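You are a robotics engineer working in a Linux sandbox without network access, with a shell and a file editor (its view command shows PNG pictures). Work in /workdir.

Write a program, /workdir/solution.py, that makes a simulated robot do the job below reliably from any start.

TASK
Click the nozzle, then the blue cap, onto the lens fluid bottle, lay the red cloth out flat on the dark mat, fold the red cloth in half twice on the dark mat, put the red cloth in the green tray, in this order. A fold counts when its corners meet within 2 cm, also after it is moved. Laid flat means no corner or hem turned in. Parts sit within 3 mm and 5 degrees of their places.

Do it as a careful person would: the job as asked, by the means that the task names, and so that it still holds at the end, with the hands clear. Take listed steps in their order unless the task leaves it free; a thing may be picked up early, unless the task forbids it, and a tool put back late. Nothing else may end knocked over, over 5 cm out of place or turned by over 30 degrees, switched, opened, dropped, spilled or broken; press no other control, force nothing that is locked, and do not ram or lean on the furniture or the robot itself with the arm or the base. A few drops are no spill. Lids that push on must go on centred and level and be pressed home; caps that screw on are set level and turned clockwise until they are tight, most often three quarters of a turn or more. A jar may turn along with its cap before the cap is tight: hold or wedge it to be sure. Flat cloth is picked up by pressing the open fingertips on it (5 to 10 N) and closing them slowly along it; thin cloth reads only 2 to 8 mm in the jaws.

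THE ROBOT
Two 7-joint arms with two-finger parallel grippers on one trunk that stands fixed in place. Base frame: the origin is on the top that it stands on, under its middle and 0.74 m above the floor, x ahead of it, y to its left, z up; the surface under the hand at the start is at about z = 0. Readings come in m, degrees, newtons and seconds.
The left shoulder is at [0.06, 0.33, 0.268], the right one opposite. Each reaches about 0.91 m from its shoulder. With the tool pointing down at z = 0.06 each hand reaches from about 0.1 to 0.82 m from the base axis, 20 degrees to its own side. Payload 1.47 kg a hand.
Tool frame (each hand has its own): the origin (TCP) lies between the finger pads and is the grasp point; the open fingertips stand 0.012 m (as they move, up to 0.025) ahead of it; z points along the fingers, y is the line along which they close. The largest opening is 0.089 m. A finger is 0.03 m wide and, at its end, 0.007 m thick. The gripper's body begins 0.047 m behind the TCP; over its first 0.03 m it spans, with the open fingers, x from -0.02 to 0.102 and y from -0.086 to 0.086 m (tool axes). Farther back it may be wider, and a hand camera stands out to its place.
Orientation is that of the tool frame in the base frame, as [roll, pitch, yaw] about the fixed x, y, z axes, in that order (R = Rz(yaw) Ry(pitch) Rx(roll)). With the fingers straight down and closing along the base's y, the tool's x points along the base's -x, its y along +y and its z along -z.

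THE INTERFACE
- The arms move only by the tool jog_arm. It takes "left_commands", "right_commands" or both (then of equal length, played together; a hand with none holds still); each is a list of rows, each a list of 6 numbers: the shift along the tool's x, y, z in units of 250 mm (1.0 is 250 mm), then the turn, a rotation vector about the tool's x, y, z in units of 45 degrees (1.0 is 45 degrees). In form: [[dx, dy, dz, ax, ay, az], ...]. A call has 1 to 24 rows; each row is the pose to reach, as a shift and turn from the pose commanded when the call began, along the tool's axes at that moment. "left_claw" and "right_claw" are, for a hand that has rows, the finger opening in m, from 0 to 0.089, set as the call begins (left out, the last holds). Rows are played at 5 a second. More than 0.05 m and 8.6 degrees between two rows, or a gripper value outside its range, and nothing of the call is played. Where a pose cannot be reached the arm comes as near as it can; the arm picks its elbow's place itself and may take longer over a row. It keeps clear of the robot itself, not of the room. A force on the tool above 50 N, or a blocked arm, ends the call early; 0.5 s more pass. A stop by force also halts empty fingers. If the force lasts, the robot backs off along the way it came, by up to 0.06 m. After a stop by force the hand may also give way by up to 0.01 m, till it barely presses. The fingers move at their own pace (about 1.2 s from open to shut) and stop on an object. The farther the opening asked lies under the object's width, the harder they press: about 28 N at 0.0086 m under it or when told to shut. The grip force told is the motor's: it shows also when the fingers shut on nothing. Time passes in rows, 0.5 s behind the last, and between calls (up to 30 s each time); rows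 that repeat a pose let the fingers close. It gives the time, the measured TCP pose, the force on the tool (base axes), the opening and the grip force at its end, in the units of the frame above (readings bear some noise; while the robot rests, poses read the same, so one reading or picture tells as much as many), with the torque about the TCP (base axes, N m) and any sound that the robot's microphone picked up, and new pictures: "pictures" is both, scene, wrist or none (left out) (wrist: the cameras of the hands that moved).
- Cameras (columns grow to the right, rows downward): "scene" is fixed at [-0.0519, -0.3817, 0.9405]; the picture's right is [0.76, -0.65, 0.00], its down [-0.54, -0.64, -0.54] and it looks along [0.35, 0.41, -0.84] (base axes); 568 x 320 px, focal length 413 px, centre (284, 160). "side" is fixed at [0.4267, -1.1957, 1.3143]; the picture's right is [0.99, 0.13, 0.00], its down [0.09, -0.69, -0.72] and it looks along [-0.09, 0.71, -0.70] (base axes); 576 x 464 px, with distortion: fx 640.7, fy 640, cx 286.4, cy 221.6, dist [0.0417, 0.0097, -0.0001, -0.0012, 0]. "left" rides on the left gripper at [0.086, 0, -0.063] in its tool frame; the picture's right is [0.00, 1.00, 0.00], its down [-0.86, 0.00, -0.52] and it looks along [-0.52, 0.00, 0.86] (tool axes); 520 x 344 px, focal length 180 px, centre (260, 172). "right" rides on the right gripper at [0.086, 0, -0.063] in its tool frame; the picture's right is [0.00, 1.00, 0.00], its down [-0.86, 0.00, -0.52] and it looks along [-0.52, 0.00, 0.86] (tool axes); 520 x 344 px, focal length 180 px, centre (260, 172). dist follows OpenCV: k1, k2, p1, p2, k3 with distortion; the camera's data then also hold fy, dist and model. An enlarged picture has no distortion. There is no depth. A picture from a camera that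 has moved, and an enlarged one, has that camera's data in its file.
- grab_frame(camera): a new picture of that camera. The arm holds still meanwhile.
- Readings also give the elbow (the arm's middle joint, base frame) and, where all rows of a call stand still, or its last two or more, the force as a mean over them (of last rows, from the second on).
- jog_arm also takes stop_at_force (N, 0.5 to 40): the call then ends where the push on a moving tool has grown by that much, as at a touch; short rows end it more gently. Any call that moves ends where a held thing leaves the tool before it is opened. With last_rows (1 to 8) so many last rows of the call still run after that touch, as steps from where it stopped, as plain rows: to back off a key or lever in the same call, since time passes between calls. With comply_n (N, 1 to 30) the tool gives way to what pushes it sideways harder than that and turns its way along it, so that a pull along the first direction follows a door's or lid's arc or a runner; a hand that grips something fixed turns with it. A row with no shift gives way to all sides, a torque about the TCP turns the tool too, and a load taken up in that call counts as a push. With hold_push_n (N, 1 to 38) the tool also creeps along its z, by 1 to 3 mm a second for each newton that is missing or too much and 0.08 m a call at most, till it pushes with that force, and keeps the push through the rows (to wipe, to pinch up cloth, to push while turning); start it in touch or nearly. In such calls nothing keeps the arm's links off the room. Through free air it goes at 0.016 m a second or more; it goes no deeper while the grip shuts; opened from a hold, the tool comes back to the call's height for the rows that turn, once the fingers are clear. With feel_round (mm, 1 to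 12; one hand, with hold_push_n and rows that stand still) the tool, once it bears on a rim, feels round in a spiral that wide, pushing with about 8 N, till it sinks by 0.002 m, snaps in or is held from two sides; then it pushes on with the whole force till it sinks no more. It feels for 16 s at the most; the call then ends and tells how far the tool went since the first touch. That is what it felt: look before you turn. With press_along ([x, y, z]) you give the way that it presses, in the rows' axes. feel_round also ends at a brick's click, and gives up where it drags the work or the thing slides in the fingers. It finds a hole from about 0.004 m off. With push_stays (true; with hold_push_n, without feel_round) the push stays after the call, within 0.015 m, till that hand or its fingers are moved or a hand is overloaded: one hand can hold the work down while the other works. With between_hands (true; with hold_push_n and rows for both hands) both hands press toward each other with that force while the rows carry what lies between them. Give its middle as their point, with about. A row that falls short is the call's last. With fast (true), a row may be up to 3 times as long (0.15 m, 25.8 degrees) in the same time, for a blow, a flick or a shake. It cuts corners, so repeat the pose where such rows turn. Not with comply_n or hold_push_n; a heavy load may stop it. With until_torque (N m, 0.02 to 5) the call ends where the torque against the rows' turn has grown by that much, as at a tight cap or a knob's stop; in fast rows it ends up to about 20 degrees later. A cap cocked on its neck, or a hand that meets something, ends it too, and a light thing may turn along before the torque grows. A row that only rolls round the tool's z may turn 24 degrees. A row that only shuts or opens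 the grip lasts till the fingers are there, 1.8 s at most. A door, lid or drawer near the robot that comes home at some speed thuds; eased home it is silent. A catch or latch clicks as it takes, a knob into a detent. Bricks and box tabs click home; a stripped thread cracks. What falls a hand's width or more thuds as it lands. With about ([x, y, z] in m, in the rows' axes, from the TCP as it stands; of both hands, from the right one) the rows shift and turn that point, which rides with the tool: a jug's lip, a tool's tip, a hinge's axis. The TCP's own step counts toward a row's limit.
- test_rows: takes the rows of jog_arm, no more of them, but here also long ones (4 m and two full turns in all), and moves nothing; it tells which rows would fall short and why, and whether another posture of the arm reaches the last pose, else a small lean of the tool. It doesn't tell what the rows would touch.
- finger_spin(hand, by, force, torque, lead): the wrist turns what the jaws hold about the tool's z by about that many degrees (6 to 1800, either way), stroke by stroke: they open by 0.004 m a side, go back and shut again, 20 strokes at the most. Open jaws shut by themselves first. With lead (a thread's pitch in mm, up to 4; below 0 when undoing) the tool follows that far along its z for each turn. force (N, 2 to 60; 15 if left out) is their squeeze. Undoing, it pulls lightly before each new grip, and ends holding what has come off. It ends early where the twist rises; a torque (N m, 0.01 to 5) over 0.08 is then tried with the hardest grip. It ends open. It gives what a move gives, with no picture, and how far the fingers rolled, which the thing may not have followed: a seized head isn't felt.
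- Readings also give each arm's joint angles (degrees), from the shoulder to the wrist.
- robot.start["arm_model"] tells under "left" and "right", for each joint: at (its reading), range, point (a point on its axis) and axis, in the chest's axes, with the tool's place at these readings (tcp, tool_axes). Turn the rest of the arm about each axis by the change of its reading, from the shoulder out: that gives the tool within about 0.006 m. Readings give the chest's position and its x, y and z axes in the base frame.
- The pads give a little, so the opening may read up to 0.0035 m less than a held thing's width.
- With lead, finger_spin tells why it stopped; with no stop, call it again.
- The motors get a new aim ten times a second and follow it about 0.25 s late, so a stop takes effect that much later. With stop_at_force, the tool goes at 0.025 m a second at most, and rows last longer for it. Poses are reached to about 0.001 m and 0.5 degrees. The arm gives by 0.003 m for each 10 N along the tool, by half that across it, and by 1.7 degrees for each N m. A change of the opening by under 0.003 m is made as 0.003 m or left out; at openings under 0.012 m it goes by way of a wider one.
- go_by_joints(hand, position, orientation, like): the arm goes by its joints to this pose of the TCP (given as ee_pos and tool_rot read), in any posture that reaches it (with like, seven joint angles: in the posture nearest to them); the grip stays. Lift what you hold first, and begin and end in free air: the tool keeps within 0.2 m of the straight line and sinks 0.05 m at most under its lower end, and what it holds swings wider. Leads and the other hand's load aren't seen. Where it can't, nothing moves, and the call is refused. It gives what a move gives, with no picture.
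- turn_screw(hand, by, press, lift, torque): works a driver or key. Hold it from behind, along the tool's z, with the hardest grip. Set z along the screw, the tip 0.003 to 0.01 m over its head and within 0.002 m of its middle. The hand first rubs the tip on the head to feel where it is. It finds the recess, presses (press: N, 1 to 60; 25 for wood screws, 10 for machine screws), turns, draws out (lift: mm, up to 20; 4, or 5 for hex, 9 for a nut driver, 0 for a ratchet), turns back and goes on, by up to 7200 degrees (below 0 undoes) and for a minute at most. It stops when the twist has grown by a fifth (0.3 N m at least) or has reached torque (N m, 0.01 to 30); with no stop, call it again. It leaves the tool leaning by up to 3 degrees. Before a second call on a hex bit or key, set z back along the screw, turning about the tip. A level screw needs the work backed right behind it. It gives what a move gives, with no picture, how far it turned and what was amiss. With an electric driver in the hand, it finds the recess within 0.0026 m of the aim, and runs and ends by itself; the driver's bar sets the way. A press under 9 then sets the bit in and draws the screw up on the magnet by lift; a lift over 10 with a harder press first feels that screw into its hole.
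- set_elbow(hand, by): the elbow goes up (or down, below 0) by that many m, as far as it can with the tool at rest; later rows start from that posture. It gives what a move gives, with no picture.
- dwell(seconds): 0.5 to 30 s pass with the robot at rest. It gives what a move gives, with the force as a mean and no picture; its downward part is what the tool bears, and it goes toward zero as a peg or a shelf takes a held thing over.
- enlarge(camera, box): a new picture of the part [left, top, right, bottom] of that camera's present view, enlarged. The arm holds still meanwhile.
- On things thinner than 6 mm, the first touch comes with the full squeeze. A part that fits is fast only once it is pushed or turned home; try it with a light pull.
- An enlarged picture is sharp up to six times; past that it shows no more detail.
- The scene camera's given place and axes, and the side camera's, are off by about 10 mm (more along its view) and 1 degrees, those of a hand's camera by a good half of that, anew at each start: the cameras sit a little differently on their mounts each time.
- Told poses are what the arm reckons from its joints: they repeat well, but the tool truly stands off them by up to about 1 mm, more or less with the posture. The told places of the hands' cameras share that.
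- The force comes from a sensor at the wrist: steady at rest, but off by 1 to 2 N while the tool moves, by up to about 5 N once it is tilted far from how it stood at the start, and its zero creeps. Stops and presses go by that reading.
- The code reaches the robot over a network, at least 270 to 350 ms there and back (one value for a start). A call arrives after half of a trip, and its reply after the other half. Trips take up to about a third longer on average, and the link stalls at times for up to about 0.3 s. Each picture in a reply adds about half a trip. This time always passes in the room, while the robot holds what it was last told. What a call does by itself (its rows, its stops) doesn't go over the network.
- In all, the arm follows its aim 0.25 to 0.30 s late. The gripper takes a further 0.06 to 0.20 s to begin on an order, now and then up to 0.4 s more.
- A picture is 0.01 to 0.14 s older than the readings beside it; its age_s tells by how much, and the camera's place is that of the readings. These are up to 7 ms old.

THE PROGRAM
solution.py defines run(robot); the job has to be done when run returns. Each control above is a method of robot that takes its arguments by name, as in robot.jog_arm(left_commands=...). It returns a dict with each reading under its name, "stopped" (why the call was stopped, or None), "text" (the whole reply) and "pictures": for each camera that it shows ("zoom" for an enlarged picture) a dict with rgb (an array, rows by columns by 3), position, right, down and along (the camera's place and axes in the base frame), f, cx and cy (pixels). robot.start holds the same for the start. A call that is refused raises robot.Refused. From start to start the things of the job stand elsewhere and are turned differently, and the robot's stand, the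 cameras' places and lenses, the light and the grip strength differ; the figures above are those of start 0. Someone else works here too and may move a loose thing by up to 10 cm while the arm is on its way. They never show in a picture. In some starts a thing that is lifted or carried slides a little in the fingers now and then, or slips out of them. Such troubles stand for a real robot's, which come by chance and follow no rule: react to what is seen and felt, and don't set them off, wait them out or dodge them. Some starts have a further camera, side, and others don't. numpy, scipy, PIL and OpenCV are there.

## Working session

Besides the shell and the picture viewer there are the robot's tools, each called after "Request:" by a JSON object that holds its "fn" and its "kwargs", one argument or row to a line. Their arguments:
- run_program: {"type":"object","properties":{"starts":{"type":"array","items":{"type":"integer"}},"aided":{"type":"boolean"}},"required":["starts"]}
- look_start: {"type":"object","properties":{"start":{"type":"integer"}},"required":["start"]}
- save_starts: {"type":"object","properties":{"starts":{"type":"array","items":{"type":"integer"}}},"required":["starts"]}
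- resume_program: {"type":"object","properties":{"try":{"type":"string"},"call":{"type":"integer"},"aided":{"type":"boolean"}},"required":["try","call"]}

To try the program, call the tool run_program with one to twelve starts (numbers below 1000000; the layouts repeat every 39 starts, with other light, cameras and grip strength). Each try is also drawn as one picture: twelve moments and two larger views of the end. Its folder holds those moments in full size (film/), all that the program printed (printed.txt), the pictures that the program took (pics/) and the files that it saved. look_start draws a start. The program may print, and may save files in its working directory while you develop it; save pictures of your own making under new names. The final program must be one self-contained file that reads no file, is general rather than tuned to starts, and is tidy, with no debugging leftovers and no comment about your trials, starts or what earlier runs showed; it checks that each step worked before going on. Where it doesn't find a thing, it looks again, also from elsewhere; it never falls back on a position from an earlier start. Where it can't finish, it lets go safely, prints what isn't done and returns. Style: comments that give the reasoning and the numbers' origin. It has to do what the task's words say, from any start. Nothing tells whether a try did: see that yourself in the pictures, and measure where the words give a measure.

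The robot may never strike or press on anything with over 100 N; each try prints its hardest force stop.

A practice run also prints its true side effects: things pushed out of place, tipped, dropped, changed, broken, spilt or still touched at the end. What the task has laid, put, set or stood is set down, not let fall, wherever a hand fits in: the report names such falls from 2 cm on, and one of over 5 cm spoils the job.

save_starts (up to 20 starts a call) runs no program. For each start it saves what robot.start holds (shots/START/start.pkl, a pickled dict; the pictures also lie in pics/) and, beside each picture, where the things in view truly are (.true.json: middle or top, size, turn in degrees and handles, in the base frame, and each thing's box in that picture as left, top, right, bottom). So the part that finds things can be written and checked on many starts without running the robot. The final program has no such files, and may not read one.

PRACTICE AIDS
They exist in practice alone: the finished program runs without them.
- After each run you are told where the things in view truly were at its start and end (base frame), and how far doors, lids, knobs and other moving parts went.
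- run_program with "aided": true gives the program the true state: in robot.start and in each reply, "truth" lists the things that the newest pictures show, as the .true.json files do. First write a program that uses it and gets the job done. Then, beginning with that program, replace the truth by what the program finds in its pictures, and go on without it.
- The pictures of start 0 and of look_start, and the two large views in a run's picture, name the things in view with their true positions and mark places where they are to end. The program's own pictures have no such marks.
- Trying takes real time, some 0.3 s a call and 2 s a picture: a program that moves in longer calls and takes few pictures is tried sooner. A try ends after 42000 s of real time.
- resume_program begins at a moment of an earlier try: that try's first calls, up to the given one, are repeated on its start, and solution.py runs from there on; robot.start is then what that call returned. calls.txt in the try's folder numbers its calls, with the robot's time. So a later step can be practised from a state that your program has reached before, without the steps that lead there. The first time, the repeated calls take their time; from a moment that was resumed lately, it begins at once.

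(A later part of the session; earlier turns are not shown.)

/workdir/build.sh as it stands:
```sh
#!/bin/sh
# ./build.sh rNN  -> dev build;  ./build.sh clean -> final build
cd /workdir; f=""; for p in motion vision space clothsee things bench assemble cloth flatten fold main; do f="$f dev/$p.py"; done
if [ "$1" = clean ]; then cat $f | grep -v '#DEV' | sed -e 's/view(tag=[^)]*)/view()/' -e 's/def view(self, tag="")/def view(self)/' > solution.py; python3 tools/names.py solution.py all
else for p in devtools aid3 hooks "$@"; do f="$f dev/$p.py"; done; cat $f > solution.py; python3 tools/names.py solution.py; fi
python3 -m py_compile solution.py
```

```bash
cd /workdir && cat dev/fold.py && cat dev/main.py
```

```text
class Folder(ClothWork):
    """Folds the flat cloth twice and takes it to the tray.

    Each fold pinches the middle line at both ends and lifts it: the halves then hang face to face,
    corner on corner, and are drawn down onto the mat together.
    """

    def __init__(self, bench):
        super().__init__(bench)
        self.loose = []     # where the cloth's own corners lie while it is folded

    def fold_path(self, poses, ridge, end, thickness, tilt):
        """Two-hand poses that lift a pinched ridge, turn it to an azimuth and lay it down at `end`.

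        Where the layers bend out of the jaws, the upper ones take the shorter way and so stick out
        behind. The fingers are therefore tipped back at the end, which lessens that bend.
        """
        way, turn, middle = heading(ridge - 90), wrap(ridge - bearing(poses)), midpoint(poses)
        hang = [carried(poses, middle + (end - way * 0.235 - middle) * t, 0.20, turn * t) for t in np.linspace(0, 1, 4)]
        # The fingertips' distance before the ridge's last place, their height and their share of the tilt.
        lay = ((0.235, 0.165, 0), (0.225, 0.135, 0), (0.16, 0.115, 0), (0.065, thickness + 0.03, 1), (0.022, thickness + 0.003, 1))
        lay = lay_variant(thickness)  #DEV
        lay = [{hand: tipped(pose, -way * tilt * share, height) for hand, pose in carried(poses, end - way * before, 0, turn).items()}
               for before, height, share in lay]
        # Going on a little with the jaws ajar, the rear finger brushes the ridge down.
        return hang, lay, {hand: pose.but(xy=pose.xy + way * 0.033, z=pose.z + 0.004) for hand, pose in lay[-1].items()}

    def lay_fold(self, poses, ridge, end, thickness, tilt):
        bench, way = self.bench, heading(ridge - 90)
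        hang, lay, brush = self.fold_path(poses, ridge, end, thickness, tilt)
        hang = trial_lays(self, poses, ridge, end, thickness, tilt, hang)  #DEV
        self.carry(hang + lay[:1], speed=0.1, turn=25, rest=3)
        offsets(self, "hung", way)  #DEV
        self.carry(lay[1:], speed=0.12, turn=30, rest=1)
        offsets(self, "laid", way)  #DEV
        bench.stay(HANDS, 2, claw=0.022)
        bench.move(by_hand([brush, carried(brush, midpoint(brush), 0.09)]), speed=0.08)
        bench.move(above(carried(hang[-1], midpoint(brush) - way * 0.04, CLEAR)))
        offsets(self, "released", way)  #DEV
        self.room.things["cloth"] = end - way * SIDE / 4
        return way

    def strip_places(self):
        """Ridge azimuths and places for the first fold that keep the strip on the mat and free, best first."""
        mat, places = self.room.mat, []
        # The strip is left aslant, so that for the second fold the hands stand side by side.
        for ridge in (105, 115, 125, 133):
            for middle in mat.middle + np.mgrid[-0.04:0.09:0.02, -0.09:0.08:0.02].reshape(2, -1).T:
                strip = Rectangle(middle, ridge, (SIDE, SIDE / 2))
                rim = np.linspace(strip.corners(), np.roll(strip.corners(), 1, axis=0), 6)
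                if mat.outside(rim).max() < -0.015 and self.room.tray.outside(rim).min() > 0.025 \
                        and strip.outside(self.room.things["bottle"]) > 0.06:
                    places.append((dist(middle, (0.41, 0.14)) + abs(ridge - 125) / 300, ridge, middle))
        return [(ridge, middle + heading(ridge - 90) * SIDE / 4) for _, ridge, middle in sorted(places, key=lambda p: p[0])]

    def plan_strip(self, shape, tilt):
        """Grips, ridge azimuth and place for the first fold, or None."""
        grips = []
        for side in range(4):
            start, end = shape.lane(side, 0.5)
            across = unit(end - start)
            first, last = shape.span(start, end)
            ends = [start + across * run for run in (last - 0.015, first + 0.015)]
            for flips in ((0, 180), (180, 180), (0, 0), (180, 0)):
                poses = {hand: astride(hand, xy, azimuth(across) + flip) for hand, xy, flip in zip(HANDS, ends, flips)}
                if abs(wrap(azimuth(across) - 115)) < 70 and self.grip_room(poses) > 0.002:
                    grips.append(poses)
        for ridge, end in self.strip_places():
            for poses in sorted(grips, key=lambda poses: abs(wrap(bearing(poses) - ridge))):
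                hang, lay, brush = self.fold_path(poses, ridge, end, 0.006, tilt)
                if all(self.path_room([step]) > 0.001 for step in (brush, lay[0], lay[2], hang[0])):
                    return poses, ridge, end
        return None

    def fold_once(self, shape):
        """Fold the flat cloth to a strip; returns the direction of its closed edge, or None."""
        for tilt in (35, 20, 0):
            plan = self.plan_strip(shape, tilt)
            if plan is not None:
                break
        else:
            return None
        poses, ridge, end = plan
        LOG("FOLD1", ridge, end, round(bearing(poses)), "tilt", tilt); sort_corners(self, shape, poses)  #DEV
        mark(self, [p.xy for p in poses.values()], "fold1")  #DEV
        if not self.take_ridge(poses, [0.0008] * 4):
            return None
        self.room.ridge = float(np.clip(min(map(self.bench.opening, HANDS)), 0.0018, 0.0024))
        self.carry([carried(poses, midpoint(poses), 0.10)], speed=0.1, rest=1)
        offsets(self, "tent", heading(bearing(poses) - 90))  #DEV
        return self.lay_fold(carried(poses, midpoint(poses), 0.10, wider=0.003), ridge, end, 0.006, tilt)

    def take_ridge(self, poses, least):
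        """Pinch with both hands until each holds a ridge, the right one at least as thick as told for that try.

        From 6 mm on, a piece of cloth is wedged flat across the jaws. The hands try again on the very
        spot, where the cloth has a crease by then; a new look would only add another beside it.
        """
        bench, push = self.bench, 7
        self.hover(poses)
        for thickness in least:
            self.set_on(poses, RIDGE)
            bench.stay(HANDS, 3, hold_push_n=push)
            self.draw_in(poses, push)
            if len(self.shut(HANDS)) < 2:
                push = min(push + 4, 15)
            elif max(map(bench.opening, HANDS)) < 0.006 and bench.opening("right") >= thickness:
                return True
            self.let_out(HANDS, opening=RIDGE + 0.004)
        self.withdraw(HANDS)
        return False

    def plan_packet(self, poses, tilt):
        """Ridge azimuth and place for the second fold, so that the packet faces a free way to the tray."""
        mat, tray, options = self.room.mat, self.room.tray, []
        for ridge in range(-10, 50, 5):
            way = heading(ridge - 90)
            for middle in mat.middle + np.mgrid[-0.10:0.14:0.03, -0.15:0.12:0.03].reshape(2, -1).T:
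                packet = Rectangle(middle, ridge, (SIDE / 2, SIDE / 2))
                end, course = middle + way * SIDE / 4, azimuth(tray.middle - middle)
                route = np.linspace(middle - way * 0.12, tray.middle, 12)
                if mat.outside(packet.corners()).max() > -0.015 or tray.outside(end) < 0.09 or mat.outside(route[0]) > 0:
                    continue
                near = np.linalg.norm(route - self.room.things["bottle"], axis=1).min()
                cost = abs(wrap(course - azimuth(way))) + 0.5 * abs(wrap(course - tray.yaw, 90)) \
                    + 40 * dist(middle, tray.middle) + 2000 * max(0, 0.14 - near) + 1.3 * max(0, 25 - ridge)
                options.append((cost, ridge, end))
        for cost, ridge, end in sorted(options, key=lambda option: option[0]):
            hang, lay, brush = self.fold_path(poses, ridge, end, 0.012, tilt)
            if all(self.path_room([step]) > 0.002 for step in [brush] + lay[::-1] + hang):
                LOG("PACKET cost %.0f" % cost, ridge, end, "turn %.0f" % wrap(azimuth(tray.middle - end) - ridge + 90), "tilt", tilt)  #DEV
                return ridge, end, 0.012, tilt
        return None

    def strip_line(self, shape, closed, share=0.5):
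        """The middles of the strip's open and closed edge."""
        start, end = shape.lane(self.closed_side(shape, closed), share)
        return [start + unit(end - start) * run for run in shape.span(start, end)]

    def strip_grips(self, shape, closed, inset=0.013):
        """(room, grips) across the strip's middle: the left hand at its closed edge, the right at its open one."""
        hem, edge = self.strip_line(shape, closed)
        across, options = unit(edge - hem), []
        for lean, flip in np.ndindex(6, 2):
            # The hands stand only 0.14 m apart, so the left one leans away.
            poses = {"left": astride("left", edge - across * 0.015, azimuth(across), -across * (2 + 4 * lean)),
                     "right": astride("right", hem + across * inset, azimuth(across) + 180 * flip)}
            room = self.grip_room(poses)
            options.append((min(room, 0.008) - lean / 1000 + flip / 2000, room, poses))
        return max(options, key=lambda option: option[0])[1:]

    def fold_again(self, shape, closed):
        """Fold the strip to a packet; returns the direction of the new closed edge, or None if the grip was poor."""
        room, poses = self.strip_grips(shape, closed)
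        plan = next(filter(None, (self.plan_packet(poses, tilt) for tilt in (40, 25, 15, 0))), None)
        LOG("FOLD2", "room %.3f" % room, "lean", [p.lean.round() for p in poses.values()], "ridge %.0f" % bearing(poses)); sort_corners(self, shape, poses)  #DEV
        if room < -0.003 or plan is None:
            raise Setback("the hands have no room at the strip")
        mark(self, [p.xy for p in poses.values()], "fold2"); V.strip = (shape, closed)  #DEV
        # Often the jaws squeeze the inner layer out of the ridge at the open edge; the opening tells.
        # With all of it in the jaws they read twice as much as for one layer, with its tip a quarter more.
        if not self.take_ridge(poses, self.room.ridge * np.repeat((1.7, 1.45, 1.2), (5, 3, 4))):
            return None
        self.carry([carried(poses, midpoint(poses), 0.085)], speed=0.08, rest=1)
        offsets(self, "tent", heading(bearing(poses) - 90))  #DEV
        return self.lay_fold(poses, *plan)

    def view_strip(self, closed):
        shape = self.view(tag="strip")
        self.loose = list(np.roll(shape.corners, -self.closed_side(shape, closed), axis=0)[2:])
        return shape

    def view_packet(self, front):
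        shape = self.view(tag="packet")
        # The hems that the right hand held lie on the packet's right side, as it faces forward.
        self.loose = [min(shape.corners, key=lambda corner: corner @ (front + left_of(front)))]
        return shape

    def fold_twice(self, shape):
        """Fold the flat cloth to a packet; returns its shape and the direction of its closed edge."""
        self.loose = []
        closed = self.fold_once(shape)
        if closed is None:
            raise Setback("the first fold could not be picked up")
        for count in range(3):
            shape = self.view_strip(closed)
            result(self, shape, "strip" if count == 0 else "again")  #DEV
            if not shape.is_strip(0.004 if count else 0.0):
                raise Setback("the first fold is askew")
            try:
                front = self.fold_again(shape, closed)
            except Setback as setback:
                print("Trying again:", setback)
                continue
            if front is not None:
                return self.view_packet(front), front
        raise Setback("the strip could not be picked up")

    @staticmethod
    def closed_side(shape, front):
        return max(range(4), key=lambda side: unit(np.diff(shape.lane(side, 0.5), axis=0)[0]) @ front)

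    def tray_path(self, grip, front, length, tilt):
        """Poses that draw a packet, held at its front and so long behind the grip, low over the tray's rim."""
        tray, way = self.room.tray, unit(self.room.tray.middle - grip.xy)
        turn, path = wrap(azimuth(way) - azimuth(front)), []
        for xy in np.linspace(grip.xy, tray.middle + way * (length / 2 - 0.018), 16)[1:]:
            # Lower than 0.08 m the packet snags on the rim and takes the light tray along.
            run, coming = dist(xy, grip.xy), (xy - tray.middle) @ way < 0
            z = min(0.05 + run * 0.6, np.interp(tray.outside(xy), (-0.1, -0.04), (0.05, 0.10)) if coming else 0.05)
            pose = Pose(xy, z, grip.yaw + turn * (1 - np.exp(-run / 0.1)))
            path.append(self.room.off_wall("right", tipped(pose, -way * tilt * min(run / 0.15, 1), z - FINGERTIP)))
        return path[:-1] + [path[-1].but(z=path[-1].z - 0.005)], way

    def to_tray(self, shape, front, depth=0.02):
        """Take the packet by the middle of its closed edge and draw it into the tray; returns that way, or None."""
        bench, hand = self.bench, "right"
        back, edge = shape.lane(self.closed_side(shape, front), 0.5)
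        front = unit(edge - back)
        first, last = shape.span(back, edge)
        opening, options = 0.03, []
        for turn, tilt in itertools.product((90, -90), (35, 20, 0)):
            # One finger stands off the cloth and scoops the edge up against the other, which stays where it is.
            pose = astride(hand, back + front * (last - depth + opening / 2), azimuth(front) + turn, -front * 10)
            shut = pose.but(xy=pose.xy - front * (opening - 0.0055) / 2)
            path, way = self.tray_path(shut, front, (shut.xy - back) @ front - first, tilt)
            room = min(self.room.margin({hand: step}) for step in [pose] + path)
            options.append((min(room, 0.003) + room / 100 + tilt / 20000, room, pose, shut, path, way, tilt))
        _, room, pose, shut, path, way, tilt = max(options, key=lambda option: option[0])
        mark(self, [pose.xy], "carry"); LOG("CARRY room %.3f" % room, "tilt", tilt, "lean", path[-1].lean)  #DEV
        if room < -0.005:
            return None
        offsets(self, "c0", front)  #DEV
        self.hover({hand: pose})
        self.set_on({hand: pose}, opening, 0.018)
        bench.stay([hand], 2, hold_push_n=4)
        for share in (0.5, 1.0):
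            bench.move({hand: pose.toward(shut, share).but(z=bench.aim[hand].z)},
                       rest=1, hold_push_n=4, claw=opening - share * (opening - 0.0055))
        if not self.shut([hand]):
            self.unpinch([hand])
            return None
        offsets(self, "c1", front)  #DEV
        self.carry([{hand: step} for step in path], speed=0.06, rest=1)
        offsets(self, "c2", way)  #DEV
        bench.stay([hand], 2, claw=0.022)
        clear = path[-1].but(xy=path[-1].xy + way * 0.02, z=path[-1].z + 0.002)
        bench.move({hand: [self.room.off_wall(hand, step) for step in (clear, clear.but(z=CLEAR, lean=(0, 0)))]}, speed=0.1)
        offsets(self, "c3", way)  #DEV
        self.room.things["cloth"] = path[-1].xy - way * 0.06
        return way

    def stow(self, shape, front):
        """Put the packet in the tray; returns its shape there."""
        self.bench.find_tray()
        for depth in (0.02, 0.026, 0.032):
            way = self.to_tray(shape, front, depth)
            shape = self.view_packet(front if way is None else way)
            if way is not None:
                result(self, shape, "tray")  #DEV
                return shape
        raise Setback("the packet could not be picked up")


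def cloth_into_tray(bench, done):
    """Lay the cloth flat, fold it and stow it. A fold that comes out askew is opened and made anew."""
    flattener, folder = Flattener(bench), Folder(bench)
    for _ in range(10):
        del done[2:]
        shape = flattener.lay_flat(folder.loose)
        done.append(STEPS[2])
        result(folder, shape, "flat")  #DEV
        try:
            shape, front = folder.fold_twice(shape)
            result(folder, shape, "packet")  #DEV
            if shape.box[1] < 0.175: probe_data(folder, shape, (-25, 14, 22, 30, 40, 80))  #DEV
            if redo(bench): raise Setback("redo")  #DEV
            if not shape.is_packet():
                raise Setback("the second fold is askew")
            done.append(STEPS[3])
            shape = folder.stow(shape, front)
            if not shape.is_packet() or bench.room.tray.outside(shape.line).max() > 0.005:
                raise Setback("the packet has slipped on its way to the tray")
            if again(bench): raise Setback("again")  #DEV
            return done.append(STEPS[4])
        except Setback as setback:
            print("Trying again:", setback)
    raise Failed("the cloth's corners would not meet")


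def clear_hands(bench):
    """Set down whatever a hand still holds, and take both hands up and aside."""
    for hand in HANDS:
        try:
            if 0.0006 < bench.opening(hand) < 0.03:
                bench.touch(hand, bench.aim[hand])
                bench.stay([hand], 2, claw=0.045)
            bench.rise([hand], max(CLEAR, bench.aim[hand].z))
        except bench.robot.Refused as refusal:
            print(f"The {hand} hand can't rise: {refusal}")
    for hand in HANDS:
        bench.park(hand)


STEPS = ("click the nozzle onto the bottle", "click the blue cap on", "lay the cloth out flat",
         "fold the cloth twice", "put the cloth in the tray")


def run(robot):
    robot = Spy(robot)  #DEV
    bench, done = Bench(robot), []
    try:
        bench.survey()
        assembler = Assembler(bench)
        for part, step in zip((NOZZLE, CAP), STEPS):
            if skip_assembly(bench): done.append(step); continue  #DEV
            assembler.fit(part)
            check(assembler, "DONE")  #DEV
            done.append(step)
        # The search for the cloth begins on the right hand's side of the table.
        bench.room.things["cloth"] = bench.room.mat.middle + (-0.1, -0.45)
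        cloth_into_tray(bench, done)
    except (Failed, robot.Refused) as problem:
        print(f"Stopped: {problem}. Not done: {'; '.join(STEPS[len(done):])}.")
    except Exception: LOG("EXC", traceback.format_exc()); print("BUG")  #DEV
    clear_hands(bench)
    finish(bench)  #DEV
```

```bash
cd /workdir && ./build.sh r28 && wc -l solution.py
```

```text
2541 solution.py
```

Request:
{"fn": "run_program", "kwargs": {
  "starts": [4,12,13,20,21,22,23,25,27,28,29,30],
  "aided": true
}}

```text
start 4: the program ran to its end; ended at 1356 s after 686 calls; force stops 0; side effects: none; picture: runs/061_start4/film.png
truly, at the start (base frame, m): lens fluid bottle middle [0.334, -0.086, 0.037], turned -135.0 degrees; white dropper nozzle middle [0.213, -0.155, 0.014], turned 49.0 degrees; blue dropper cap middle [0.15, -0.017, 0.01], turned 162.0 degrees; red cloth middle [0.255, -0.299, 0.017], its own corners [[0.171, -0.231, 0.006], [0.192, -0.301, 0.001], [0.268, -0.43, 0.001], [0.379, -0.32, 0.003]], 28% lying open; dark mat top [0.405, 0.18, 0.0], turned 90.0 degrees; cloth tray top [0.546, -0.214, 0.004], turned -85.0 degrees; green tray middle [0.546, -0.214, 0.011], turned -85.0 degrees; pegged wooden platter middle [0.305, -0.62, 0.019], turned -90.0 degrees; nylon glide ring middle [0.12, -0.545, 0.006], turned 90.0 degrees
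truly, at the end (base frame, m): lens fluid bottle middle [0.334, -0.086, 0.037], turned -135.0 degrees; white dropper nozzle middle [0.213, -0.155, 0.014], turned 49.0 degrees; blue dropper cap middle [0.15, -0.017, 0.01], turned 162.0 degrees; red cloth middle [0.549, -0.207, 0.007], its own corners [[0.465, -0.154, 0.006], [0.462, -0.155, 0.005], [0.461, -0.159, 0.005], [0.472, -0.158, 0.011]], 27% lying open; dark mat top [0.405, 0.18, 0.0], turned 90.0 degrees; cloth tray top [0.546, -0.214, 0.004], turned -85.0 degrees; folded green t-shirt middle [0.305, 0.551, 0.03], turned -89.0 degrees; folded orange t-shirt middle [0.311, 0.556, 0.01], turned -91.0 degrees; green tray middle [0.546, -0.214, 0.011], turned -85.0 degrees; small yellow t-shirt middle [0.589, 0.57, 0.035], its own corners (two of the hem, then the upper outer ends) [[0.491, 0.548, 0.002], [0.581, 0.534, 0.001], [0.66, 0.499, 0.001], [0.554, 0.668, 0.001]], the middle of its top edge [0.686, 0.609, 0.008], 23% lying open
Trying again: the first fold is askew
| flat15 S35! | flat10 S10 w29@0 P14 T13 t1355

start 12: the program ran to its end; ended at 1074 s after 583 calls; force stops 0; side effects: none; picture: runs/061_start12/film.png
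truly, at the start (base frame, m): lens fluid bottle middle [0.277, -0.048, 0.037], turned 26.0 degrees; white dropper nozzle middle [0.088, -0.145, 0.014], turned -46.0 degrees; blue dropper cap middle [0.262, -0.133, 0.01], turned 2.0 degrees; red cloth middle [0.252, -0.249, 0.016], its own corners [[0.167, -0.185, 0.011], [0.219, -0.231, 0.001], [0.233, -0.377, 0.001], [0.367, -0.237, 0.001]], 30% lying open; dark mat top [0.355, 0.23, 0.0], turned 90.0 degrees; cloth tray top [0.472, -0.157, 0.004], turned -85.0 degrees; green tray middle [0.472, -0.157, 0.011], turned -85.0 degrees
truly, at the end (base frame, m): lens fluid bottle middle [0.277, -0.048, 0.037], turned 26.0 degrees; white dropper nozzle middle [0.088, -0.145, 0.014], turned -46.0 degrees; blue dropper cap middle [0.262, -0.133, 0.01], turned 2.0 degrees; red cloth middle [0.47, -0.149, 0.007], its own corners [[0.383, -0.109, 0.01], [0.381, -0.104, 0.01], [0.383, -0.108, 0.005], [0.383, -0.111, 0.016]], 26% lying open; dark mat top [0.355, 0.23, 0.0], turned 90.0 degrees; cloth tray top [0.476, -0.155, 0.004], turned -85.0 degrees; folded green t-shirt middle [0.255, 0.601, 0.03], turned -89.0 degrees; folded orange t-shirt middle [0.261, 0.607, 0.01], turned -91.0 degrees; green tray middle [0.476, -0.155, 0.011], turned -85.0 degrees; small yellow t-shirt middle [0.538, 0.62, 0.035], its own corners (two of the hem, then the upper outer ends) [[0.441, 0.599, 0.002], [0.531, 0.585, 0.001], [0.61, 0.549, 0.001], [0.504, 0.718, 0.001]], the middle of its top edge [0.636, 0.659, 0.008], 23% lying open; pegged wooden platter middle [0.255, -0.57, 0.019], turned -90.0 degrees
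| flat16 S10 w36@9 P11 T11 t1074

start 13: the program ran to its end; ended at 1221 s after 644 calls; force stops 0; side effects: none; picture: runs/061_start13/film.png
truly, at the start (base frame, m): lens fluid bottle middle [0.074, -0.145, 0.037], turned -53.0 degrees; white dropper nozzle middle [0.221, -0.095, 0.014], turned -164.0 degrees; blue dropper cap middle [0.138, -0.162, 0.01], turned 97.0 degrees; red cloth middle [0.253, -0.249, 0.016], its own corners [[0.167, -0.185, 0.01], [0.219, -0.231, 0.001], [0.233, -0.377, 0.001], [0.378, -0.242, 0.001]], 31% lying open; dark mat top [0.355, 0.23, 0.0], turned 90.0 degrees; cloth tray top [0.546, -0.085, 0.004], turned -80.0 degrees; green tray middle [0.546, -0.085, 0.011], turned -80.0 degrees
truly, at the end (base frame, m): lens fluid bottle middle [0.074, -0.145, 0.037], turned -53.0 degrees; white dropper nozzle middle [0.221, -0.095, 0.014], turned -164.0 degrees; blue dropper cap middle [0.138, -0.162, 0.01], turned 97.0 degrees; red cloth middle [0.354, 0.242, 0.002], its own corners [[0.202, 0.106, 0.001], [0.215, 0.383, 0.001], [0.497, 0.377, 0.003], [0.488, 0.086, 0.001]], 94% lying open; dark mat top [0.355, 0.23, 0.0], turned 90.0 degrees; cloth tray top [0.546, -0.085, 0.004], turned -80.0 degrees; folded green t-shirt middle [0.255, 0.601, 0.03], turned -89.0 degrees; folded orange t-shirt middle [0.261, 0.607, 0.01], turned -91.0 degrees; small yellow t-shirt middle [0.538, 0.62, 0.035], its own corners (two of the hem, then the upper outer ends) [[0.441, 0.599, 0.002], [0.531, 0.585, 0.001], [0.61, 0.549, 0.001], [0.504, 0.718, 0.001]], the middle of its top edge [0.636, 0.659, 0.008], 23% lying open; green tray middle [0.546, -0.085, 0.011], turned -80.0 degrees; pegged wooden platter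 middle [0.255, -0.57, 0.019], turned -90.0 degrees
Trying again: redo
Stopped: time. Not done: lay the cloth out flat; fold the cloth twice; put the cloth in the tray.
| flat8 S4 w28@11 P73! t1221

start 20: the program ran to its end; ended at 1409 s after 784 calls; force stops 0; side effects: none; picture: runs/061_start20/film.png
truly, at the start (base frame, m): lens fluid bottle middle [0.197, -0.103, 0.037], turned -117.0 degrees; white dropper nozzle middle [0.064, 0.121, 0.014], turned 164.0 degrees; blue dropper cap middle [0.327, -0.097, 0.01], turned -135.0 degrees; red cloth middle [0.253, -0.249, 0.016], its own corners [[0.167, -0.185, 0.01], [0.219, -0.231, 0.001], [0.233, -0.377, 0.001], [0.378, -0.242, 0.001]], 31% lying open; dark mat top [0.355, 0.23, 0.0], turned 90.0 degrees; cloth tray top [0.495, -0.1, 0.004], turned -78.0 degrees; green tray middle [0.495, -0.1, 0.011], turned -78.0 degrees
truly, at the end (base frame, m): lens fluid bottle middle [0.197, -0.103, 0.037], turned -117.0 degrees; white dropper nozzle middle [0.064, 0.121, 0.014], turned 164.0 degrees; blue dropper cap middle [0.327, -0.097, 0.01], turned -135.0 degrees; red cloth middle [0.386, 0.223, 0.004], its own corners [[0.303, 0.289, 0.001], [0.298, 0.259, 0.001], [0.304, 0.261, 0.001], [0.312, 0.288, 0.001]], 28% lying open; dark mat top [0.355, 0.23, 0.0], turned 90.0 degrees; cloth tray top [0.495, -0.1, 0.004], turned -78.0 degrees; folded green t-shirt middle [0.255, 0.601, 0.03], turned -89.0 degrees; folded orange t-shirt middle [0.261, 0.607, 0.01], turned -91.0 degrees; small yellow t-shirt middle [0.538, 0.62, 0.035], its own corners (two of the hem, then the upper outer ends) [[0.441, 0.599, 0.002], [0.531, 0.585, 0.001], [0.61, 0.549, 0.001], [0.504, 0.718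, 0.001]], the middle of its top edge [0.636, 0.659, 0.008], 23% lying open; green tray middle [0.495, -0.1, 0.011], turned -78.0 degrees; pegged wooden platter middle [0.255, -0.57, 0.019], turned -90.0 degrees
Trying again: a hand could not get down to the cloth
Trying again: the second fold is askew
Stopped: time. Not done: lay the cloth out flat; fold the cloth twice; put the cloth in the tray.
| flat13 S8 A16 w29@11 P29! t1409

start 21: the program ran to its end; ended at 1438 s after 792 calls; force stops 0; side effects: none; picture: runs/061_start21/film.png
truly, at the start (base frame, m): lens fluid bottle middle [0.028, -0.099, 0.037], turned -138.0 degrees; white dropper nozzle middle [0.317, -0.109, 0.014], turned -106.0 degrees; blue dropper cap middle [0.2, -0.09, 0.01], turned 28.0 degrees; red cloth middle [0.266, -0.307, 0.017], its own corners [[0.186, -0.239, 0.006], [0.224, -0.316, 0.001], [0.254, -0.434, 0.001], [0.366, -0.292, 0.001]], 30% lying open; dark mat top [0.405, 0.18, 0.0], turned 90.0 degrees; cloth tray top [0.546, -0.159, 0.004], turned -110.0 degrees; pegged wooden platter middle [0.305, -0.62, 0.019], turned -90.0 degrees; green tray middle [0.546, -0.159, 0.011], turned -110.0 degrees; nylon glide ring middle [0.12, -0.545, 0.006], turned 90.0 degrees
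truly, at the end (base frame, m): lens fluid bottle middle [0.028, -0.099, 0.037], turned -138.0 degrees; white dropper nozzle middle [0.317, -0.109, 0.014], turned -106.0 degrees; blue dropper cap middle [0.2, -0.09, 0.01], turned 28.0 degrees; red cloth middle [0.36, 0.164, 0.007], its own corners [[0.26, 0.184, 0.001], [0.265, 0.181, 0.001], [0.355, 0.244, 0.001], [0.314, 0.262, 0.007]], 30% lying open; dark mat top [0.405, 0.18, 0.0], turned 90.0 degrees; cloth tray top [0.546, -0.159, 0.004], turned -110.0 degrees; folded green t-shirt middle [0.305, 0.551, 0.03], turned -89.0 degrees; folded orange t-shirt middle [0.311, 0.556, 0.01], turned -91.0 degrees; green tray middle [0.546, -0.159, 0.011], turned -110.0 degrees; small yellow t-shirt middle [0.589, 0.57, 0.035], its own corners (two of the hem, then the upper outer ends) [[0.491, 0.548, 0.002], [0.581, 0.534, 0.001], [0.66, 0.499, 0.001], [0.554, 0.668, 0.001]], the middle of its top edge [0.686, 0.609, 0.008], 23% lying open
Trying again: the first fold is askew
Trying again: the second fold is askew
Stopped: time. Not done: lay the cloth out flat; fold the cloth twice; put the cloth in the tray.
| flat7 S34 A28! | flat4 S15 w20@15 P112! t1438

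start 22: the program ran to its end; ended at 1226 s after 561 calls; force stops 0; side effects: none; picture: runs/061_start22/film.png
truly, at the start (base frame, m): lens fluid bottle middle [0.323, -0.135, 0.037], turned 177.0 degrees; white dropper nozzle middle [0.348, -0.072, 0.014], turned -137.0 degrees; blue dropper cap middle [0.226, -0.105, 0.01], turned 157.0 degrees; red cloth middle [0.261, -0.256, 0.019], its own corners [[0.176, -0.188, 0.001], [0.228, -0.244, 0.001], [0.259, -0.371, 0.001], [0.386, -0.28, 0.001]], 28% lying open; dark mat top [0.405, 0.23, 0.0], turned 90.0 degrees; cloth tray top [0.514, -0.052, 0.004], turned -93.0 degrees; green tray middle [0.514, -0.052, 0.011], turned -93.0 degrees
truly, at the end (base frame, m): lens fluid bottle middle [0.323, -0.135, 0.037], turned 177.0 degrees; white dropper nozzle middle [0.353, -0.108, 0.014], turned -112.0 degrees; blue dropper cap middle [0.226, -0.105, 0.01], turned 157.0 degrees; red cloth middle [0.409, 0.261, 0.003], its own corners [[0.536, 0.353, 0.003], [0.298, 0.392, 0.002], [0.264, 0.121, 0.011], [0.546, 0.12, 0.007]], 89% lying open; dark mat top [0.405, 0.23, 0.0], turned 90.0 degrees; cloth tray top [0.514, -0.052, 0.004], turned -93.0 degrees; folded green t-shirt middle [0.305, 0.601, 0.03], turned -89.0 degrees; folded orange t-shirt middle [0.311, 0.607, 0.01], turned -91.0 degrees; green tray middle [0.514, -0.052, 0.011], turned -93.0 degrees; small yellow t-shirt middle [0.588, 0.62, 0.035], its own corners (two of the hem, then the upper outer ends) [[0.491, 0.599, 0.002], [0.581, 0.585, 0.001], [0.66, 0.55, 0.001], [0.554, 0.718, 0.001]], the middle of its top edge [0.686, 0.659, 0.008], 23% lying open; pegged wooden platter middle [0.305, -0.57, 0.019], turned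 -90.0 degrees; nylon glide ring middle [0.12, -0.495, 0.006], turned 90.0 degrees
Stopped: time. Not done: lay the cloth out flat; fold the cloth twice; put the cloth in the tray.
t1226

start 23: the program ran to its end; ended at 1210 s after 570 calls; force stops 0; side effects: none; picture: runs/061_start23/film.png
truly, at the start (base frame, m): lens fluid bottle middle [0.256, -0.204, 0.037], turned -105.0 degrees; white dropper nozzle middle [0.064, -0.095, 0.014], turned 48.0 degrees; blue dropper cap middle [0.098, -0.164, 0.01], turned -107.0 degrees; red cloth middle [0.302, -0.399, 0.016], its own corners [[0.217, -0.335, 0.01], [0.269, -0.381, 0.001], [0.283, -0.527, 0.001], [0.416, -0.387, 0.001]], 30% lying open; dark mat top [0.405, 0.08, 0.0], turned 90.0 degrees; cloth tray top [0.528, -0.346, 0.004], turned -90.0 degrees; green tray middle [0.528, -0.346, 0.011], turned -90.0 degrees; pegged wooden platter middle [0.305, -0.72, 0.019], turned -90.0 degrees; nylon glide ring middle [0.12, -0.645, 0.006], turned 90.0 degrees
truly, at the end (base frame, m): lens fluid bottle middle [0.256, -0.204, 0.037], turned -105.0 degrees; white dropper nozzle middle [0.064, -0.095, 0.014], turned 48.0 degrees; blue dropper cap middle [0.098, -0.164, 0.01], turned -107.0 degrees; red cloth middle [0.428, 0.098, 0.004], its own corners [[0.486, -0.038, 0.003], [0.49, 0.239, 0.009], [0.286, 0.235, 0.001], [0.34, -0.022, 0.012]], 76% lying open; dark mat top [0.405, 0.08, 0.0], turned 90.0 degrees; cloth tray top [0.528, -0.346, 0.004], turned -90.0 degrees; folded green t-shirt middle [0.305, 0.451, 0.03], turned -89.0 degrees; folded orange t-shirt middle [0.311, 0.456, 0.01], turned -91.0 degrees; green tray middle [0.528, -0.346, 0.011], turned -90.0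 degrees; small yellow t-shirt middle [0.589, 0.47, 0.035], its own corners (two of the hem, then the upper outer ends) [[0.491, 0.448, 0.002], [0.581, 0.434, 0.001], [0.66, 0.399, 0.001], [0.554, 0.568, 0.001]], the middle of its top edge [0.686, 0.509, 0.008], 23% lying open
Stopped: time. Not done: lay the cloth out flat; fold the cloth twice; put the cloth in the tray.
t1210

start 25: the program ran to its end; ended at 1251 s after 608 calls; force stops 0; side effects: none; picture: runs/061_start25/film.png
truly, at the start (base frame, m): lens fluid bottle middle [0.306, -0.036, 0.037], turned 66.0 degrees; white dropper nozzle middle [0.059, 0.089, 0.014], turned 155.0 degrees; blue dropper cap middle [0.316, -0.115, 0.01], turned -132.0 degrees; red cloth middle [0.221, -0.227, 0.017], its own corners [[0.149, -0.159, 0.001], [0.181, -0.246, 0.001], [0.21, -0.346, 0.001], [0.339, -0.263, 0.001]], 28% lying open; dark mat top [0.355, 0.23, 0.0], turned 90.0 degrees; cloth tray top [0.515, -0.124, 0.004], turned -70.0 degrees; green tray middle [0.515, -0.124, 0.011], turned -70.0 degrees; pegged wooden platter middle [0.255, -0.57, 0.019], turned -90.0 degrees
truly, at the end (base frame, m): lens fluid bottle middle [0.306, -0.036, 0.037], turned 66.0 degrees; white dropper nozzle middle [0.059, 0.089, 0.014], turned 155.0 degrees; blue dropper cap middle [0.316, -0.115, 0.01], turned -132.0 degrees; red cloth middle [0.455, 0.207, 0.007], its own corners [[0.496, 0.335, 0.023], [0.343, 0.332, 0.013], [0.375, 0.062, 0.001], [0.54, 0.106, 0.004]], 60% lying open; dark mat top [0.355, 0.23, 0.0], turned 90.0 degrees; cloth tray top [0.515, -0.124, 0.004], turned -70.0 degrees; folded green t-shirt middle [0.255, 0.601, 0.03], turned -89.0 degrees; folded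 orange t-shirt middle [0.261, 0.607, 0.01], turned -91.0 degrees; small yellow t-shirt middle [0.538, 0.62, 0.035], its own corners (two of the hem, then the upper outer ends) [[0.441, 0.599, 0.002], [0.531, 0.585, 0.001], [0.61, 0.549, 0.001], [0.504, 0.718, 0.001]], the middle of its top edge [0.636, 0.659, 0.008], 23% lying open; green tray middle [0.515, -0.124, 0.011], turned -70.0 degrees; pegged wooden platter middle [0.255, -0.57, 0.019], turned -90.0 degrees
Stopped: time. Not done: lay the cloth out flat; fold the cloth twice; put the cloth in the tray.
t1251

start 27: the program ran to its end; ended at 1207 s after 598 calls; force stops 0; side effects: none; picture: runs/061_start27/film.png
truly, at the start (base frame, m): lens fluid bottle middle [0.23, -0.03, 0.037], turned -138.0 degrees; white dropper nozzle middle [0.295, -0.141, 0.014], turned 81.0 degrees; blue dropper cap middle [0.124, 0.036, 0.01], turned -167.0 degrees; red cloth middle [0.22, -0.261, 0.015], its own corners [[0.142, -0.203, 0.001], [0.155, -0.271, 0.001], [0.229, -0.391, 0.001], [0.336, -0.31, 0.002]], 27% lying open; dark mat top [0.355, 0.23, 0.0], turned 90.0 degrees; cloth tray top [0.497, -0.106, 0.004], turned -69.0 degrees; green tray middle [0.497, -0.106, 0.011], turned -69.0 degrees; pegged wooden platter middle [0.255, -0.57, 0.019], turned -90.0 degrees; window handle middle [0.729, -0.493, 0.537], turned to 0.0 degrees (shut 0.0, open 90.0)
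truly, at the end (base frame, m): lens fluid bottle middle [0.23, -0.03, 0.037], turned -138.0 degrees; white dropper nozzle middle [0.295, -0.141, 0.014], turned 81.0 degrees; blue dropper cap middle [0.124, 0.036, 0.01], turned -167.0 degrees; red cloth middle [0.41, 0.334, 0.002], its own corners [[0.23, 0.239, 0.001], [0.498, 0.152, 0.001], [0.585, 0.43, 0.011], [0.343, 0.466, 0.001]], 93% lying open; dark mat top [0.355, 0.23, 0.0], turned 90.0 degrees; cloth tray top [0.497, -0.106, 0.004], turned -69.0 degrees; folded green t-shirt middle [0.255, 0.601, 0.03], turned -89.0 degrees; folded orange t-shirt middle [0.261, 0.607, 0.01], turned -91.0 degrees; small yellow t-shirt middle [0.538, 0.62, 0.035], its own corners (two of the hem, then the upper outer ends) [[0.441, 0.599, 0.002], [0.531, 0.585, 0.001], [0.61, 0.549, 0.001], [0.504, 0.718, 0.001]], the middle of its top edge [0.636, 0.659, 0.008], 23% lying open; green tray middle [0.497, -0.106, 0.011], turned -69.0 degrees; pegged wooden platter middle [0.255, -0.57, 0.019], turned -90.0 degrees
truly, parts that move: window handle turns from 0 (shut) to 90 (open) degrees: 0 at the start, 0 to 0 on the way, 0 at the end
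Trying again: the second fold is askew
Stopped: time. Not done: lay the cloth out flat; fold the cloth twice; put the cloth in the tray.
| flat8 S4 w40@9 P22! t1207

start 28: the program ran to its end; ended at 1213 s after 664 calls; force stops 0; side effects: none; picture: runs/061_start28/film.png
truly, at the start (base frame, m): lens fluid bottle middle [0.222, -0.048, 0.037], turned 12.0 degrees; white dropper nozzle middle [0.257, -0.113, 0.014], turned -81.0 degrees; blue dropper cap middle [0.113, -0.085, 0.01], turned -26.0 degrees; red cloth middle [0.253, -0.249, 0.016], its own corners [[0.167, -0.185, 0.01], [0.219, -0.231, 0.001], [0.233, -0.377, 0.001], [0.378, -0.242, 0.001]], 31% lying open; dark mat top [0.355, 0.23, 0.0], turned 90.0 degrees; cloth tray top [0.527, -0.166, 0.004], turned -95.0 degrees; window handle middle [0.729, -0.493, 0.537], turned to 0.0 degrees (shut 0.0, open 90.0); green tray middle [0.527, -0.166, 0.011], turned -95.0 degrees; pegged wooden platter middle [0.255, -0.57, 0.019], turned -90.0 degrees
truly, at the end (base frame, m): lens fluid bottle middle [0.222, -0.048, 0.037], turned 12.0 degrees; white dropper nozzle middle [0.257, -0.113, 0.014], turned -81.0 degrees; blue dropper cap middle [0.113, -0.085, 0.01], turned -26.0 degrees; red cloth middle [0.271, 0.114, 0.003], its own corners [[0.176, 0.116, 0.004], [0.173, 0.124, 0.006], [0.173, 0.121, 0.007], [0.173, 0.124, 0.007]], 27% lying open; dark mat top [0.355, 0.23, 0.0], turned 90.0 degrees; cloth tray top [0.527, -0.166, 0.004], turned -95.0 degrees; folded green t-shirt middle [0.255, 0.601, 0.03], turned -89.0 degrees; folded orange t-shirt middle [0.261, 0.607, 0.01], turned -91.0 degrees; green tray middle [0.527, -0.166, 0.011], turned -95.0 degrees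; small yellow t-shirt middle [0.538, 0.62, 0.035], its own corners (two of the hem, then the upper outer ends) [[0.441, 0.599, 0.002], [0.531, 0.585, 0.001], [0.61, 0.549, 0.001], [0.504, 0.718, 0.001]], the middle of its top edge [0.636, 0.659, 0.008], 23% lying open; pegged wooden platter middle [0.255, -0.57, 0.019], turned -90.0 degrees
truly, parts that move: window handle turns from 0 (shut) to 90 (open) degrees: 0 at the start, 0 to 0 on the way, 0 at the end
Trying again: a hand could not get over the cloth
Trying again: a hand could not get over the cloth
Trying again: a hand could not get over the cloth
Stopped: time. Not done: lay the cloth out flat; fold the cloth twice; put the cloth in the tray.
| flat7 S28 w40@14 P26! | flat9 S4 w36@0 P9 t1213

start 29: the program ran to its end; ended at 1241 s after 661 calls; force stops 0; side effects: none; picture: runs/061_start29/film.png
truly, at the start (base frame, m): lens fluid bottle middle [0.087, -0.147, 0.037], turned -125.0 degrees; white dropper nozzle middle [0.325, -0.24, 0.014], turned -11.0 degrees; blue dropper cap middle [0.072, -0.045, 0.01], turned 172.0 degrees; red cloth middle [0.272, -0.413, 0.017], its own corners [[0.195, -0.323, 0.001], [0.213, -0.411, 0.001], [0.256, -0.542, 0.001], [0.413, -0.415, 0.001]], 33% lying open; dark mat top [0.405, 0.08, 0.0], turned 90.0 degrees; cloth tray top [0.539, -0.22, 0.004], turned -111.0 degrees; green tray middle [0.539, -0.22, 0.011], turned -111.0 degrees
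truly, at the end (base frame, m): lens fluid bottle middle [0.087, -0.147, 0.037], turned -125.0 degrees; white dropper nozzle middle [0.325, -0.24, 0.014], turned -11.0 degrees; blue dropper cap middle [0.072, -0.045, 0.01], turned 172.0 degrees; red cloth middle [0.368, 0.271, 0.006], its own corners [[0.439, 0.313, 0.016], [0.4, 0.306, 0.004], [0.431, 0.322, 0.001], [0.432, 0.309, 0.01]], 24% lying open; dark mat top [0.405, 0.08, 0.0], turned 90.0 degrees; cloth tray top [0.539, -0.22, 0.004], turned -111.0 degrees; folded green t-shirt middle [0.305, 0.451, 0.03], turned -89.0 degrees; folded orange t-shirt middle [0.311, 0.457, 0.01], turned -91.0 degrees; green tray middle [0.539, -0.22, 0.011], turned -111.0 degrees; small yellow t-shirt middle [0.588, 0.47, 0.035], its own corners (two of the hem, then the upper outer ends) [[0.491, 0.449, 0.002], [0.581, 0.435, 0.001], [0.66, 0.4, 0.001], [0.554, 0.568, 0.001]], the middle of its top edge [0.686, 0.509, 0.008], 23% lying open
Trying again: the second fold is askew
Stopped: time. Not done: lay the cloth out flat; fold the cloth twice; put the cloth in the tray.
| flat8 S13 A15 w32@6 P30! t1241

start 30: the program ran to its end; ended at 1229 s after 645 calls; force stops 0; side effects: none; picture: runs/061_start30/film.png
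truly, at the start (base frame, m): lens fluid bottle middle [0.123, -0.231, 0.037], turned -6.0 degrees; white dropper nozzle middle [0.243, -0.155, 0.014], turned 179.0 degrees; blue dropper cap middle [0.093, -0.019, 0.01], turned 173.0 degrees; red cloth middle [0.27, -0.357, 0.017], its own corners [[0.2, -0.29, 0.006], [0.227, -0.347, 0.001], [0.264, -0.483, 0.001], [0.262, -0.361, 0.033]], 22% lying open; dark mat top [0.405, 0.13, 0.0], turned 90.0 degrees; cloth tray top [0.446, -0.148, 0.004], turned -100.0 degrees; green tray middle [0.446, -0.148, 0.011], turned -100.0 degrees; pegged wooden platter middle [0.305, -0.67, 0.019], turned -90.0 degrees
truly, at the end (base frame, m): lens fluid bottle middle [0.123, -0.231, 0.037], turned -6.0 degrees; white dropper nozzle middle [0.243, -0.155, 0.014], turned 179.0 degrees; blue dropper cap middle [0.093, -0.019, 0.01], turned 173.0 degrees; red cloth middle [0.401, 0.172, 0.002], its own corners [[0.256, 0.315, 0.002], [0.263, 0.019, 0.001], [0.55, 0.029, 0.001], [0.516, 0.294, 0.001]], 97% lying open; dark mat top [0.405, 0.13, 0.0], turned 90.0 degrees; cloth tray top [0.446, -0.148, 0.004], turned -100.0 degrees; folded green t-shirt middle [0.305, 0.501, 0.03], turned -89.0 degrees; folded orange t-shirt middle [0.311, 0.507, 0.01], turned -91.0 degrees; green tray middle [0.446, -0.148, 0.011], turned -100.0 degrees; small yellow t-shirt middle [0.588, 0.52, 0.035], its own corners (two of the hem, then the upper outer ends) [[0.491, 0.499, 0.002], [0.581, 0.485, 0.001], [0.66, 0.45, 0.001], [0.554, 0.618, 0.001]], the middle of its top edge [0.686, 0.559, 0.008], 23% lying open
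Trying again: the second fold is askew
Stopped: time. Not done: lay the cloth out flat; fold the cloth twice; put the cloth in the tray.
| flat8 S10 w27@9 P37! t1229
```

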